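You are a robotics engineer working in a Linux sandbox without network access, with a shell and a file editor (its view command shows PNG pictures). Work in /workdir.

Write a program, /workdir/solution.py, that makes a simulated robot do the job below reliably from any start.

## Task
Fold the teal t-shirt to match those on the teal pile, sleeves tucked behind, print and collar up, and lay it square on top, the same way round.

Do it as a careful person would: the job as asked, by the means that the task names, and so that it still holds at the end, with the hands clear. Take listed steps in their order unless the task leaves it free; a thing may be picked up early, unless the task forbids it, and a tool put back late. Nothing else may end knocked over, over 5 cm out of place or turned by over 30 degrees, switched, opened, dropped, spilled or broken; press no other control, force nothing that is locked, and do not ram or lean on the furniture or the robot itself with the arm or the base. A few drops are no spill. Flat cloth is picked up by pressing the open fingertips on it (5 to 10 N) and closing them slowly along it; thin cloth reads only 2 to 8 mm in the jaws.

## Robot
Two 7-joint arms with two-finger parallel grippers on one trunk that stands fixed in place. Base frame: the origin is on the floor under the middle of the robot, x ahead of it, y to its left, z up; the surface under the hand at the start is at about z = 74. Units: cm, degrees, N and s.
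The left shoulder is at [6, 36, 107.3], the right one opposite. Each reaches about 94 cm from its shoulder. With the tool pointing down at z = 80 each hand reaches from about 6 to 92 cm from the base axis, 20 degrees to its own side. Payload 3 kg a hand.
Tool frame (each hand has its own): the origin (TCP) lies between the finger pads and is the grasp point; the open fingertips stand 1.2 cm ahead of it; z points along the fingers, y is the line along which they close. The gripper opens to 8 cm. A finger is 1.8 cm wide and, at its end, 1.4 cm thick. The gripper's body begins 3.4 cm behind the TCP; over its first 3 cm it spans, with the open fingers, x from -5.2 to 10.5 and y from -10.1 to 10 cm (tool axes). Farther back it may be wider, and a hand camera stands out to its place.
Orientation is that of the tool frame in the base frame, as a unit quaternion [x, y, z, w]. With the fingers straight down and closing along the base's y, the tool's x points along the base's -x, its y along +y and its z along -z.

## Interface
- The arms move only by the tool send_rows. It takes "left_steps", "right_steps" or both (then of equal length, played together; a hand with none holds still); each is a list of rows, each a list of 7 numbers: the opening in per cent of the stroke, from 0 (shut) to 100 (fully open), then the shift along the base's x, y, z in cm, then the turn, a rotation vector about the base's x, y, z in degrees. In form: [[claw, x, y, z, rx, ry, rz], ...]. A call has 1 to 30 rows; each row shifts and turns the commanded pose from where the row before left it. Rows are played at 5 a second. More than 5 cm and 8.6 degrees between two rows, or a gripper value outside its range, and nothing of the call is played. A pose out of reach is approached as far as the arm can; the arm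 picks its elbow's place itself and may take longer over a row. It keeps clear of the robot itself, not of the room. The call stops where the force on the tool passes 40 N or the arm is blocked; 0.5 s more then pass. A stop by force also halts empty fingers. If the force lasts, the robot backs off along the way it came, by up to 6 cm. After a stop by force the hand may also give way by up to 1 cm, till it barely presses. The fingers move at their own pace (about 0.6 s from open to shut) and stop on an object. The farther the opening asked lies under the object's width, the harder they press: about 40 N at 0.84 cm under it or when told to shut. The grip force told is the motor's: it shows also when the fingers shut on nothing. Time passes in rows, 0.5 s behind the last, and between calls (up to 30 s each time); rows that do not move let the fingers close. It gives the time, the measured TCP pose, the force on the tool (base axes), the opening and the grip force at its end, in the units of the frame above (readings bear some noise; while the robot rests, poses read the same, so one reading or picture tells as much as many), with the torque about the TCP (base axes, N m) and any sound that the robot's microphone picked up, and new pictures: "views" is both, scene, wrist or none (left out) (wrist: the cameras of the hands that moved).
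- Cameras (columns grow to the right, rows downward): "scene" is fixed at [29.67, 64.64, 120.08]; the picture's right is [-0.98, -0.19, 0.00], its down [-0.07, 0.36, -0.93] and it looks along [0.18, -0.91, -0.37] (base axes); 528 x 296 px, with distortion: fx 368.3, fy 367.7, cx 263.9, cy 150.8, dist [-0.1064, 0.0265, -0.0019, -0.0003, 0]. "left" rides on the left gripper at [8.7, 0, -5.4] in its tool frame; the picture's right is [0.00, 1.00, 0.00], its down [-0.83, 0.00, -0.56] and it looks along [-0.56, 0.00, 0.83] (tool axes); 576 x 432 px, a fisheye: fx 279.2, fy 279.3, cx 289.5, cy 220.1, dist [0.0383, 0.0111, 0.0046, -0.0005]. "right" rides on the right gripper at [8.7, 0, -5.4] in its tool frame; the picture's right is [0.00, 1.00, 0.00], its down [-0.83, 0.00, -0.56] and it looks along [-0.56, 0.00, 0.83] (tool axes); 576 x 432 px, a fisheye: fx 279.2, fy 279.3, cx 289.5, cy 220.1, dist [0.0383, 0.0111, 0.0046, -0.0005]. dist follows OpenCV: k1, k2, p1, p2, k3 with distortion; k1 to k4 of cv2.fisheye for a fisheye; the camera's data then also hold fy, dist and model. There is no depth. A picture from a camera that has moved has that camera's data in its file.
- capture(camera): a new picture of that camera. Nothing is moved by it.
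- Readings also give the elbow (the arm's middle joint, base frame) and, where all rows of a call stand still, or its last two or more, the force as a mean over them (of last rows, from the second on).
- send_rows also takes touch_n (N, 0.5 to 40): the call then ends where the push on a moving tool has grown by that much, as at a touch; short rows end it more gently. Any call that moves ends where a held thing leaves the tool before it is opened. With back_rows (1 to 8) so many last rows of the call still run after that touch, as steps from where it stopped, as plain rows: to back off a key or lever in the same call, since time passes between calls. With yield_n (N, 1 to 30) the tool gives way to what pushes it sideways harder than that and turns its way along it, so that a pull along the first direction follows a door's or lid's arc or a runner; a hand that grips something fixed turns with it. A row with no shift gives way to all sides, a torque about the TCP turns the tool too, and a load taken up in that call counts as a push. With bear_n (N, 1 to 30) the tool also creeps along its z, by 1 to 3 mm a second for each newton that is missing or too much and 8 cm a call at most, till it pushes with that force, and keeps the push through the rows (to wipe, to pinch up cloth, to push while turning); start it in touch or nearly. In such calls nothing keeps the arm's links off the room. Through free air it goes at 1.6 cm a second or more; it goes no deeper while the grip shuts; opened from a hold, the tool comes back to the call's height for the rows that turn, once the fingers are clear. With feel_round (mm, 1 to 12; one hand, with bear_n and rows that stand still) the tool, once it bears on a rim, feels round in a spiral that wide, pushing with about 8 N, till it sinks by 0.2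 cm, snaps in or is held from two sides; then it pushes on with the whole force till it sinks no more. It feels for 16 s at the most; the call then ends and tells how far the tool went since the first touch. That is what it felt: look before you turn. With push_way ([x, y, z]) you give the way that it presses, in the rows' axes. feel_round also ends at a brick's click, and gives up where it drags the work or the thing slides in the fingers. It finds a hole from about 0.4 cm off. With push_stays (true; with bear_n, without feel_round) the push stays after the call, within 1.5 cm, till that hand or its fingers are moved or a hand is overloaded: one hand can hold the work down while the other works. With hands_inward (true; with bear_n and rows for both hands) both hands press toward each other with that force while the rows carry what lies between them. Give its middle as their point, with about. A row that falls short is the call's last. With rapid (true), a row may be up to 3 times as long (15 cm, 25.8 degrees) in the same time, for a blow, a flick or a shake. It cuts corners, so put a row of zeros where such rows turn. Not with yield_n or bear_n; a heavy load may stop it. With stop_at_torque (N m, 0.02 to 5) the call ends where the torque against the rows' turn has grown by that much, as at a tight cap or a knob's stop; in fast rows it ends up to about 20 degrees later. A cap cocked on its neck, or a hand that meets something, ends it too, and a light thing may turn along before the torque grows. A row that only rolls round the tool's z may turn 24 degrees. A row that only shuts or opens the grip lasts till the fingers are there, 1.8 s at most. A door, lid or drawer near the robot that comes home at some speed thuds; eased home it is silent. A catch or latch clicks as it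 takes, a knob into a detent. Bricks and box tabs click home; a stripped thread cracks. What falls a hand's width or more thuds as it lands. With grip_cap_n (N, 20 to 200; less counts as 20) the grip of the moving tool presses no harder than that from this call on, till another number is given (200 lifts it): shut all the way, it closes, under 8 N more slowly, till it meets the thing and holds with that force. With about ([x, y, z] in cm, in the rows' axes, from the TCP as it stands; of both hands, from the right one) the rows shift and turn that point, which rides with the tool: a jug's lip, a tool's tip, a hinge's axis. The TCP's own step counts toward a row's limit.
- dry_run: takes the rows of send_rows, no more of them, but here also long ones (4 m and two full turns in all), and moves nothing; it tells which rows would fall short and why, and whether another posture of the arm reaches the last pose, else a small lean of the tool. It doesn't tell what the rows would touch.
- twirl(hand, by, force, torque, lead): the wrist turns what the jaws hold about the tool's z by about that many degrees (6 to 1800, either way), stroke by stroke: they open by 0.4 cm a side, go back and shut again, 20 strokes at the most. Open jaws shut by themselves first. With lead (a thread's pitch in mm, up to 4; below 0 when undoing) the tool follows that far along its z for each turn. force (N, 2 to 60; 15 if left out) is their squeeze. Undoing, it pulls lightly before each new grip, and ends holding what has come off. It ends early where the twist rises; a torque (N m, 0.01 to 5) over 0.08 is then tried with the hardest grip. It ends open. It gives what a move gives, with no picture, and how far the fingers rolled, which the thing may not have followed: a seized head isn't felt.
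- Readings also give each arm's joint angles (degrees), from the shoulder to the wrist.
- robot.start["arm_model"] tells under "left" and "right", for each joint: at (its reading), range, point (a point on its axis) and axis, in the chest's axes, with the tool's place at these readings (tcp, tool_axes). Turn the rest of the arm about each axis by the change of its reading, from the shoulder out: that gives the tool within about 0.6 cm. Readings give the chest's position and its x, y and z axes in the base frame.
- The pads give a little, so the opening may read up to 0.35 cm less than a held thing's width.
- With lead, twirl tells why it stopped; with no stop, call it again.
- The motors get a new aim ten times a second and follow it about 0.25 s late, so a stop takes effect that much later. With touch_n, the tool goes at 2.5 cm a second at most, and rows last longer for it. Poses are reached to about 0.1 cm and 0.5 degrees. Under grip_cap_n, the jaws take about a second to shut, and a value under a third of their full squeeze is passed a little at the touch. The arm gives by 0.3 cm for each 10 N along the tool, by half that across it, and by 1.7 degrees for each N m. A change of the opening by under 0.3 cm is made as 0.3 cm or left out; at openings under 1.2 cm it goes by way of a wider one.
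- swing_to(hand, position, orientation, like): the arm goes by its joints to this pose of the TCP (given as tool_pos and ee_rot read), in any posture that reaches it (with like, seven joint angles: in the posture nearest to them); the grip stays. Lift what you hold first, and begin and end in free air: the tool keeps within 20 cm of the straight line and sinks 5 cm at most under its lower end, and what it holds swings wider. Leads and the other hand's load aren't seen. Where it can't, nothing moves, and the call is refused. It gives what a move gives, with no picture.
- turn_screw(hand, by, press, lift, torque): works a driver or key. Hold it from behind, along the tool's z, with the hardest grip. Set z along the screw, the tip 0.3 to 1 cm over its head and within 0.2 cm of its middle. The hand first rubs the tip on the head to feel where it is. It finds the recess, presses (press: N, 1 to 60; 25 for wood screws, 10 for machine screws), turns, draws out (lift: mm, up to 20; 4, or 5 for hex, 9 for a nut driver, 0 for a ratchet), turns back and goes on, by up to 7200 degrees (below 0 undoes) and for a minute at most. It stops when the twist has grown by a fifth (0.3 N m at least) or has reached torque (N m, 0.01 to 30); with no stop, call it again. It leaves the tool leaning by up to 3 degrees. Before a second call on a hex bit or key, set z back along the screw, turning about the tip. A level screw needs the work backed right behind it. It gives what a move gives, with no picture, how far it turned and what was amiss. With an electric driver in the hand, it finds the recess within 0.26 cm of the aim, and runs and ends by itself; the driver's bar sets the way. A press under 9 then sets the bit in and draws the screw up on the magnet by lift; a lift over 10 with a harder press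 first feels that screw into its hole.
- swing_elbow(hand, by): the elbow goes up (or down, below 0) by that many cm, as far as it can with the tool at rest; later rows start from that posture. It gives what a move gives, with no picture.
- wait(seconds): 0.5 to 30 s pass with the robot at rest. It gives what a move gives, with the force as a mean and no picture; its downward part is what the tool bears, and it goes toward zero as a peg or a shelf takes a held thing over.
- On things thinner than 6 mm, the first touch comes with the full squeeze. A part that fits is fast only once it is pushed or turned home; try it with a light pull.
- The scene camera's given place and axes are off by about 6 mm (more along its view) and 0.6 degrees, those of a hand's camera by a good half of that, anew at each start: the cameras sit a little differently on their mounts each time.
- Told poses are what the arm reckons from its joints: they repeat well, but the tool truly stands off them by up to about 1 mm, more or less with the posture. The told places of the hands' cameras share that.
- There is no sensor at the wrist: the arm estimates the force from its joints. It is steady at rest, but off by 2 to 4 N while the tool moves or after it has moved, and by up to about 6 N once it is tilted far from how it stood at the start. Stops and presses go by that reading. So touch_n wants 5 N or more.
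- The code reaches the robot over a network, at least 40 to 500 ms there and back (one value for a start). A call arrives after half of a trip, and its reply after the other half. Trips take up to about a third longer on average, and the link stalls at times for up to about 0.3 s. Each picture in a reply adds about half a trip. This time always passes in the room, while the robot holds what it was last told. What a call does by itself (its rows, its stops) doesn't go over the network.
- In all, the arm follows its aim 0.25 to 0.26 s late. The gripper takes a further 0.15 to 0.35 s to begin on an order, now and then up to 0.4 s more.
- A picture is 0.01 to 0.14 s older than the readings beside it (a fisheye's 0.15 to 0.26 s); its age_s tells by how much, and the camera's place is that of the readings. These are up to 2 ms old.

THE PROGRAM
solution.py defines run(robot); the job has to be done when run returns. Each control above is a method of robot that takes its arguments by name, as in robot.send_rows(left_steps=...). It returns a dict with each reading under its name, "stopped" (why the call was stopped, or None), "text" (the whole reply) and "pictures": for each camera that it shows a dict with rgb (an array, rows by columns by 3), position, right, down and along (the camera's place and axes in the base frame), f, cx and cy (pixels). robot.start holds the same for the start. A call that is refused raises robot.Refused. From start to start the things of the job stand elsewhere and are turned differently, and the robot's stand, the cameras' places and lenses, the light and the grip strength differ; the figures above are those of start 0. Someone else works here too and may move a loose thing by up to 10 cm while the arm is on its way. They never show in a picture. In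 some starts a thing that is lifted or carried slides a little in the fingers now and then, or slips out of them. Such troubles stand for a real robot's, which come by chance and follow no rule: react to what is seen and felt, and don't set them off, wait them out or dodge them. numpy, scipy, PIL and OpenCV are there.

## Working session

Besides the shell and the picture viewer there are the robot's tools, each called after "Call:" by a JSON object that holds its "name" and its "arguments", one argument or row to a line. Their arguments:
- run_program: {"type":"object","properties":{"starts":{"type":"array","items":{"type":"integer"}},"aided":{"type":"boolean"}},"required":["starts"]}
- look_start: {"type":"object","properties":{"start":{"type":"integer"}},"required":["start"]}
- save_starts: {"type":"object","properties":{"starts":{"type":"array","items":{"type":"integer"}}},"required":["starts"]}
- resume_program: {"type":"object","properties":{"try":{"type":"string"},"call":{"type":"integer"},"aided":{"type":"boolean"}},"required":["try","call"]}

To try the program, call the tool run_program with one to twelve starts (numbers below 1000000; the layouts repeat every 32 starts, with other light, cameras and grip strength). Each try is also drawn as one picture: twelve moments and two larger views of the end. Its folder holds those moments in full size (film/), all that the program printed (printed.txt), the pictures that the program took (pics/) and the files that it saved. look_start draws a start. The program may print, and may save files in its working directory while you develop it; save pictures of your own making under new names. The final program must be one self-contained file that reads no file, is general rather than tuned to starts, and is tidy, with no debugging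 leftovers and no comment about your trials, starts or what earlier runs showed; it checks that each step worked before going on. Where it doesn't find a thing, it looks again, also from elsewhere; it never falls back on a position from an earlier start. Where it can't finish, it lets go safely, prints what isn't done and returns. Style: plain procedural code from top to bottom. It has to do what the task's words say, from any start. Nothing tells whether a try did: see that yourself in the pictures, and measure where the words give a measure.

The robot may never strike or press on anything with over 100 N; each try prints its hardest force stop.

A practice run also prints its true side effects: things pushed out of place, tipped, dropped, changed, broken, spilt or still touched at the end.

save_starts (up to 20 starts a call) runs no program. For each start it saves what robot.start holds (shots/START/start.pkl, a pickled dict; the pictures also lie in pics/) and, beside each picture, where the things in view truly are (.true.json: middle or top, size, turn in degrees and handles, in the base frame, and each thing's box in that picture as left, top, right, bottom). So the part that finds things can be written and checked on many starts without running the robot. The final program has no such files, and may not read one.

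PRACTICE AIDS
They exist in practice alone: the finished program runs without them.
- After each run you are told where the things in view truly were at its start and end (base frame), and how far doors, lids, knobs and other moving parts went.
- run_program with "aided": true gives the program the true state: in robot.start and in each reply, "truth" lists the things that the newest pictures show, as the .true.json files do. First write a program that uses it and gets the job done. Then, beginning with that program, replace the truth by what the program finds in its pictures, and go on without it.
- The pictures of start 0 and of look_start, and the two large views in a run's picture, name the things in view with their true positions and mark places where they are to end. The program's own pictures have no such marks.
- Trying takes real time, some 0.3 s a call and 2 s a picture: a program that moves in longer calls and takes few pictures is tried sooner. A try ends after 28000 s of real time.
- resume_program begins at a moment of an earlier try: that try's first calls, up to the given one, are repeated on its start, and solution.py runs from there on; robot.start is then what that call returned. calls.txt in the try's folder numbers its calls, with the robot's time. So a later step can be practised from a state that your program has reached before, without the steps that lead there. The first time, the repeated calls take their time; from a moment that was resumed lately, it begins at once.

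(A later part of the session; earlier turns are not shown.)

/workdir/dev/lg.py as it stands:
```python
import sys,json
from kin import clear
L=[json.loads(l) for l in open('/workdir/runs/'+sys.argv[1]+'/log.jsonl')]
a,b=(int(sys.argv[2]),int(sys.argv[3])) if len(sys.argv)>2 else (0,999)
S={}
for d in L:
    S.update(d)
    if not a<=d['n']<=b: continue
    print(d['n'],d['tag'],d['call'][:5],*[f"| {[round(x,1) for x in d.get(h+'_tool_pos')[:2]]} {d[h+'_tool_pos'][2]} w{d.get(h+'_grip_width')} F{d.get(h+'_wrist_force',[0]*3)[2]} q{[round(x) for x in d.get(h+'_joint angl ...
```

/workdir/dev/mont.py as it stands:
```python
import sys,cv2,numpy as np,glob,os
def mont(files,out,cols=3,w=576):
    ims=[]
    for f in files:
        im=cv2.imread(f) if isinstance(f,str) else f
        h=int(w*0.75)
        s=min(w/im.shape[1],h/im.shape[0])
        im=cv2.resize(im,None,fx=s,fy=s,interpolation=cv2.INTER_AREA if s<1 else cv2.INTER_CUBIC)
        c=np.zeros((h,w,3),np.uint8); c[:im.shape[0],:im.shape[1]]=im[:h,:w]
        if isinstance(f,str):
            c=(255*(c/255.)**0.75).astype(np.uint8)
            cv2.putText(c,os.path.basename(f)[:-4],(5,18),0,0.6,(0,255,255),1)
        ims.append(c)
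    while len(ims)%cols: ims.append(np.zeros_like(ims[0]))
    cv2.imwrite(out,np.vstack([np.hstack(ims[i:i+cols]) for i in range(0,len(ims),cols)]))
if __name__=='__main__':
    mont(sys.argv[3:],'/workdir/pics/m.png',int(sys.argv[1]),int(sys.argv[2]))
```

View /workdir/runs/012_start12/film.png

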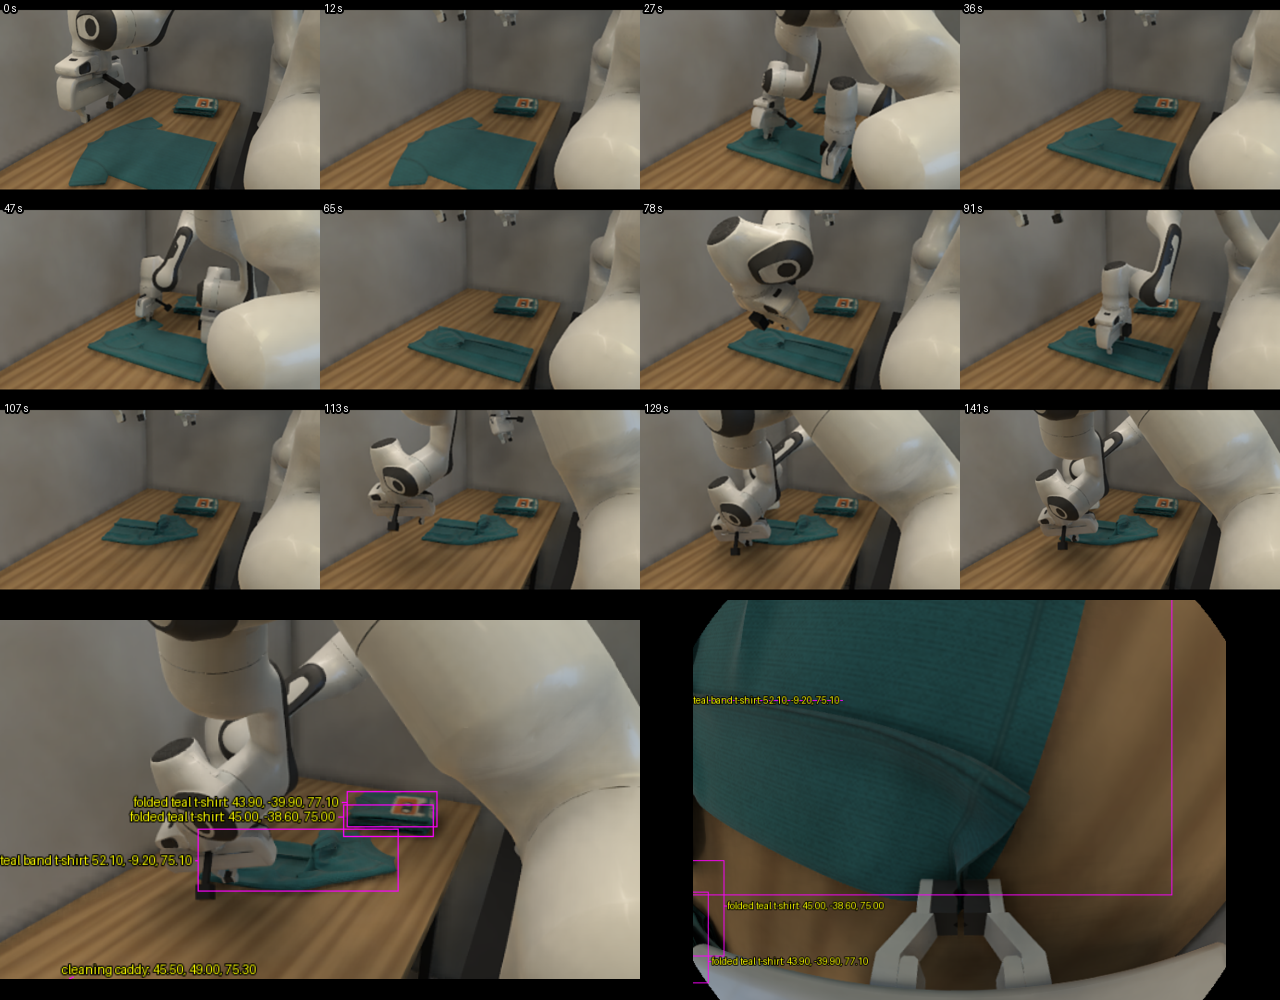

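```bash
cd /workdir/runs; ls -ld --time-style=full-iso *start13 011_* 012_* 010_*; for d in 012_start13 011_start13 010_start13; do echo == $d; ls -l --time-style=full-iso $d | tail -8; done; cd ../dev; cat ../runs/012_start13/dbg.txt | tail -12; python3 lg.py 012_start13 | tail -5 | cut -c1-250;  python3 lg.py 011_start13 | tail -5 | cut -c1-250; ps aux | head -20
```

```text
drwxr-xr-x 4 agent agent 4096 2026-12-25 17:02:20.133206352 +0000 004_start13
drwxr-xr-x 4 agent agent 4096 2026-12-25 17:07:05.609215178 +0000 005_start13
drwxr-xr-x 4 agent agent 4096 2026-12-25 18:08:06.437328367 +0000 010_start0
drwxr-xr-x 4 agent agent 4096 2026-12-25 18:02:42.109318339 +0000 010_start12
drwxr-xr-x 4 agent agent 4096 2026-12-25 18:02:24.761317803 +0000 010_start13
drwxr-xr-x 4 agent agent 4096 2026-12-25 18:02:24.761317803 +0000 010_start13
drwxr-xr-x 4 agent agent 4096 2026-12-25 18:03:56.713320646 +0000 010_start2
drwxr-xr-x 4 agent agent 4096 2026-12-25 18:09:35.173331111 +0000 010_start5
drwxr-xr-x 4 agent agent 4096 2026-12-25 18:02:51.001318614 +0000 010_start8
drwxr-xr-x 4 agent agent 4096 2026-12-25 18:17:15.877345355 +0000 011_start1
drwxr-xr-x 4 agent agent 4096 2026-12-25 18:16:47.195024801 +0000 011_start13
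drwxr-xr-x 4 agent agent 4096 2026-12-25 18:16:47.195024801 +0000 011_start13
drwxr-xr-x 4 agent agent 4096 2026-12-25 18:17:03.221344964 +0000 011_start4
drwxr-xr-x 4 agent agent 4096 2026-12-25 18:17:16.865345386 +0000 011_start8
drwxr-xr-x 4 agent agent 4096 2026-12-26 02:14:33.450230796 +0000 012_start0
drwxr-xr-x 4 agent agent 4096 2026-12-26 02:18:18.518237755 +0000 012_start12
drwxr-xr-x 4 agent agent 4096 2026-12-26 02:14:56.214231500 +0000 012_start13
drwxr-xr-x 4 agent agent 4096 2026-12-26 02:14:56.214231500 +0000 012_start13
drwxr-xr-x 4 agent agent 4096 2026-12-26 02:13:11.686228268 +0000 012_start4
drwxr-xr-x 4 agent agent 4096 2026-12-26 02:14:31.742230744 +0000 012_start5
drwxr-xr-x 4 agent agent 4096 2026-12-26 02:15:19.626232224 +0000 012_start8
== 012_start13
-rw-r--r-- 1 agent agent 271717 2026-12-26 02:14:48.646231266 +0000 p035_twist_right.png
-rw-r--r-- 1 agent agent    271 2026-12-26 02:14:56.218231500 +0000 p038_lift_left.json
-rw-r--r-- 1 agent agent 239124 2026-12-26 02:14:56.214231500 +0000 p038_lift_left.png
-rw-r--r-- 1 agent agent    273 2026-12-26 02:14:56.211535830 +0000 p038_lift_right.json
-rw-r--r-- 1 agent agent 259570 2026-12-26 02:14:56.206231500 +0000 p038_lift_right.png
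drwxr-xr-x 2 agent agent   4096 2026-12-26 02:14:56.160869232 +0000 pics
-rw-r--r-- 1 agent agent      0 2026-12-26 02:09:25.826233875 +0000 printed.txt
-rw-r--r-- 1 agent agent  27651 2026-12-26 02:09:25.483012312 +0000 solution.py
== 011_start13
total 104
-rw-r--r-- 1 agent agent     9 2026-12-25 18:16:47.195024801 +0000 dbg.txt
-rw-r--r-- 1 agent agent 65226 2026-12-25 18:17:18.089345424 +0000 log.jsonl
drwxr-xr-x 2 agent agent  4096 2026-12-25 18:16:46.815734268 +0000 pics
-rw-r--r-- 1 agent agent     0 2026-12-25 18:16:46.791426828 +0000 printed.txt
-rw-r--r-- 1 agent agent 29524 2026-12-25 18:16:46.456691417 +0000 solution.py
== 010_start13
-rw-r--r-- 1 agent agent 274862 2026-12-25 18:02:09.157317320 +0000 p013_side2_right.png
-rw-r--r-- 1 agent agent    271 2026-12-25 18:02:15.845317527 +0000 p015_half_left.json
-rw-r--r-- 1 agent agent 257991 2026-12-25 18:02:15.841317527 +0000 p015_half_left.png
-rw-r--r-- 1 agent agent    273 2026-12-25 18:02:15.835138001 +0000 p015_half_right.json
-rw-r--r-- 1 agent agent 274522 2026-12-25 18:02:15.833317527 +0000 p015_half_right.png
drwxr-xr-x 2 agent agent   4096 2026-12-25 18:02:15.797784062 +0000 pics
-rw-r--r-- 1 agent agent    273 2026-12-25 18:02:15.845317527 +0000 printed.txt
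-rw-r--r-- 1 agent agent  20131 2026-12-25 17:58:42.908820571 +0000 solution.py
side2 offset [ 0.8 -1.2]
side2 pinch l0.24 z74.21 r0.20 z74.18
side2 frame ori=[30.3 10.4] ang=-0.8 wid=18.5 len=43.2
side2 frame ori=[30.2  0.9] ang=0.0 wid=18.5 len=43.2
half offset None
half offset [ 0.2 -1. ]
half frame ori=[30.4  1.1] ang=-0.0 wid=18.3 len=42.6
twist frame ori=[69.5 -0.9] ang=-165.3 wid=18.7 len=41.0
twist frame ori=[ 41.6 -51.9] ang=9.8 wid=17.9 len=21.5
lift offset [0.6 0.3]
lift offset [ 1.2 -1.3]
lift pinch l0.20 z74.54 r0.29 z74.46
37 lift swing | [67.5,13.8] 87.39 w8.01 F0.2 q[0,31,19,112,12,30,-69] | [71.6,-15.6] 87.36 w7.96 F1.3 q[2,39,14,94,12,49,80] 18.9 5 5 ymin -49 
38 lift send_ | [66.6,6.5] 80.32 w4.0 F2.0 q[6,43,19,102,10,32,-65] | [70.7,-8.9] 80.38 w3.96 F0.4 q[9,51,13,84,10,52,85] 5.8 8 8 ymin -49 
39 lift send_ | [67.3,7.0] 77.07 w4.0 F1.6 q[6,48,19,100,9,30,-66] | [72.0,-10.3] 77.04 w3.96 F1.1 q[8,56,13,80,10,52,83] 7.7 8 8 ymin -49 
40 lift send_ | [65.8,6.7] 75.67 w0.2 F8.4 q[5,49,20,100,10,30,-67] | [70.5,-10.7] 75.59 w0.29 F11.0 q[8,56,12,81,10,53,83] 7.9 8 8 ymin -49 
41 lift send_ | [55.9,4.0] 120.21 w0.2 F-0.9 q[0,2,27,100,19,74,-54] | [60.5,-13.3] 119.97 w0.29 F-0.5 q[4,11,13,86,16,92,91] 7.9 8 8 ymin -49 
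31 lift swing | [62.0,8.8] 87.34 w8.01 F1.0 q[-2,29,27,117,9,31,-76] | [62.0,-20.9] 87.31 w8.01 F0.4 q[-3,22,16,123,21,34,84] 18.4 5 5 ymin -49 
32 lift send_ | [59.6,1.9] 77.41 w4.0 F0.9 q[6,44,24,109,4,28,-71] | [59.6,-13.8] 77.4 w4.0 F0.8 q[4,36,16,118,20,28,88] 5.6 8 8 ymin -49 
33 lift send_ | [57.9,1.9] 91.54 w4.0 F0.5 q[1,25,30,114,9,40,-69] | [58.0,-13.9] 91.49 w4.0 F-1.1 q[3,16,17,124,21,42,92] 5.6 8 8 ymin -49 
34 lift send_ | [53.6,1.9] 101.1 w4.0 F0.5 q[-2,10,34,119,16,49,-70] | [53.4,-13.8] 101.15 w4.0 F-1.6 q[3,0,17,129,24,53,95] 5.7 8 8 ymin -49 
35 lift send_ | [49.6,1.9] 103.04 w4.0 F0.1 q[-2,2,36,125,22,51,-71] | [49.6,-13.7] 102.99 w4.0 F0.3 q[4,-8,18,134,26,55,95] 5.4 8 8 ymin -49 
USER       PID %CPU %MEM    VSZ   RSS TTY      STAT START   TIME COMMAND
root         1  0.1  0.3  65060 13112 ?        S<Ll Dec25   1:57 /process_api --firecracker-init --addr 0.0.0.0:2024 --max-ws-buffer-size 32768 --block-local-connections --log-vsock-port 5002 --control-vsock-port 5001 --listen-vsock-port 2024 --tcp-readiness-only --auth-required
root         2  0.0  0.0      0     0 ?        S    Dec25   0:00 [kthreadd]
root         3  0.0  0.0      0     0 ?        S    Dec25   0:00 [pool_workqueue_release]
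root         4  0.0  0.0      0     0 ?        I<   Dec25   0:00 [kworker/R-rcu_gp]
root         5  0.0  0.0      0     0 ?        I<   Dec25   0:00 [kworker/R-sync_wq]
root         6  0.0  0.0      0     0 ?        I<   Dec25   0:00 [kworker/R-kvfree_rcu_reclaim]
root         7  0.0  0.0      0     0 ?        I<   Dec25   0:00 [kworker/R-slub_flushwq]
root         8  0.0  0.0      0     0 ?        I<   Dec25   0:00 [kworker/R-netns]
root        10  0.0  0.0      0     0 ?        I<   Dec25   0:00 [kworker/0:0H-kblockd]
root        13  0.0  0.0      0     0 ?        I<   Dec25   0:00 [kworker/R-mm_percpu_wq]
root        14  0.0  0.0      0     0 ?        S    Dec25   0:00 [ksoftirqd/0]
root        15  0.0  0.0      0     0 ?        I    Dec25   0:01 [rcu_preempt]
root        16  0.0  0.0      0     0 ?        S    Dec25   0:00 [rcu_exp_par_gp_kthread_worker/0]
root        17  0.0  0.0      0     0 ?        S    Dec25   0:00 [rcu_exp_gp_kthread_worker]
root        18  0.0  0.0      0     0 ?        S    Dec25   0:00 [migration/0]
root        19  0.0  0.0      0     0 ?        I<   Dec25   0:00 [kworker/R-vmap_drain]
root        20  0.0  0.0      0     0 ?        I<   Dec25   0:00 [kworker/R-vmap_drain_helpers]
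root        21  0.0  0.0      0     0 ?        S    Dec25   0:00 [cpuhp/0]
root        22  0.0  0.0      0     0 ?        S    Dec25   0:00 [cpuhp/1]
```

```bash
cd /workdir/dev; R=../runs; python3 mont.py 4 400 $R/012_start5/p*half_left.png $R/012_start5/p*half_right.png $(ls $R/012_start12/p*half_left.png | head -1) $(ls $R/012_start12/p*half_right.png | head -1) $R/012_start0/p*half_left.png $R/012_start0/p*half_right.png $R/012_start8/p*half_left.png $R/012_start8/p*half_right.png; python3 lg.py 012_start5 22 30 | cut -c1-200; python3 lg.py 012_start8 22 30 | cut -c1-200; tail -1 $R/012_start5/log.jsonl | python3 -c "import json,sys; print(json.loads(sys.stdin.read())['text'])"; ls $R/012_start5/film
```

```text
22 half send_ | [33.4,5.1] 79.64 w3.47 F0.6 q[34,16,14,148,111,20,20] | [37.4,-10.1] 79.64 w3.54 F0.7 q[50,15,-12,150,100,28,24] 2.3 8 8 ymin -47 
23 half send_ | [32.2,6.5] 76.31 w3.47 F1.0 q[35,21,12,147,120,22,9] | [36.9,-10.1] 76.37 w3.54 F1.3 q[52,21,-13,148,108,31,16] 3.9 8 8 ymin -46 
24 half send_ | [32.9,6.3] 75.65 w0.41 F4.7 q[36,22,11,146,123,21,6] | [37.4,-9.9] 75.69 w0.71 F3.0 q[52,23,-13,146,111,31,15] 3.7 8 8 ymin -46 stopped in row 11 (left hand): the force on the tool pas
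22 half send_ | [35.1,15.1] 79.59 w3.47 F0.5 q[48,11,-14,157,101,30,18] | [31.4,0.0] 79.63 w3.56 F0.7 q[56,18,0,144,115,20,25] 2.2 8 8 ymin -46 
23 half send_ | [34.1,14.8] 76.38 w3.47 F-1.9 q[48,17,-13,155,109,32,10] | [30.1,-2.7] 76.29 w3.56 F0.9 q[56,21,-2,146,124,24,14] 4.4 8 8 ymin -46 
24 half send_ | [35.3,14.6] 75.68 w0.17 F9.8 q[47,20,-13,153,114,32,7] | [31.4,-2.5] 75.61 w0.0 F10.4 q[56,23,-3,144,128,24,10] 4.0 8 8 ymin -46 
25 half send_ | [35.3,14.6] 75.68 w0.17 F9.6 q[47,20,-13,153,114,32,7] | [31.7,-2.4] 77.86 w0.0 F-1.1 q[56,19,-2,145,125,22,13] 4.2 8 8 ymin -46 
26 half send_ | [35.3,14.6] 75.68 w0.17 F10.2 q[47,20,-13,153,114,32,7] | [30.4,-2.7] 76.36 w3.81 F-0.5 q[55,21,-1,145,124,23,14] 4.6 8 8 ymin -46 
27 half send_ | [35.4,14.6] 75.7 w0.17 F0.4 q[47,20,-13,153,114,32,7] | [31.8,-2.5] 75.66 w0.0 F1.9 q[56,24,-2,143,128,23,10] 3.7 8 8 ymin -46 stopped in row 13 (right hand): the force on the tool pas
time_s: 68.4
left_tool_pos: [32.92, 6.35, 75.65]
left_ee_rot: [-0.628, 0.727, -0.214, -0.177]
left_wrist_force: [-1.9, 0.2, 4.7]
left_wrist_torque: [0.29, -0.19, 0.06]
left_grip_width: 0.41
left_grip_force: 0.3
left_joint angles: [35.5, 22.4, 10.6, 145.8, 122.6, 21.4, 5.5]
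left_elbow: [20.99, 23.39, 133.4]
right_tool_pos: [37.44, -9.95, 75.69]
right_ee_rot: [0.63, 0.725, 0.214, -0.18]
right_wrist_force: [-1.9, 2.0, 3.0]
right_wrist_torque: [-0.42, -0.21, -0.02]
right_grip_width: 0.71
right_grip_force: 3.2
right_joint angles: [51.5, 22.8, -13.1, 146.3, 110.6, 30.9, 14.9]
right_elbow: [19.7, -21.79, 133.3]
left joints allow a turn about the tool's z of: [230.0, -170.0]
right joints allow a turn about the tool's z of: [110.0, -230.0]
chest position: [-0.03, -0.01, 107.3]
chest axes: [[1.0, 0.0, 0.0003], [0.0, 1.0, 0.0], [-0.0003, 0.0, 1.0]]
stops so far: 1, the hardest at 40 N
stopped in row 11 (left hand): the force on the tool passed its limit at 40 N (the readings are from after the stop); the commanded pose is now the measured one
00_0s.png
01_5s.png
02_13s.png
03_18s.png
04_27s.png
05_32s.png
06_43s.png
07_51s.png
08_57s.png
09_62s.png
10_68s.png
11_69s.png
```

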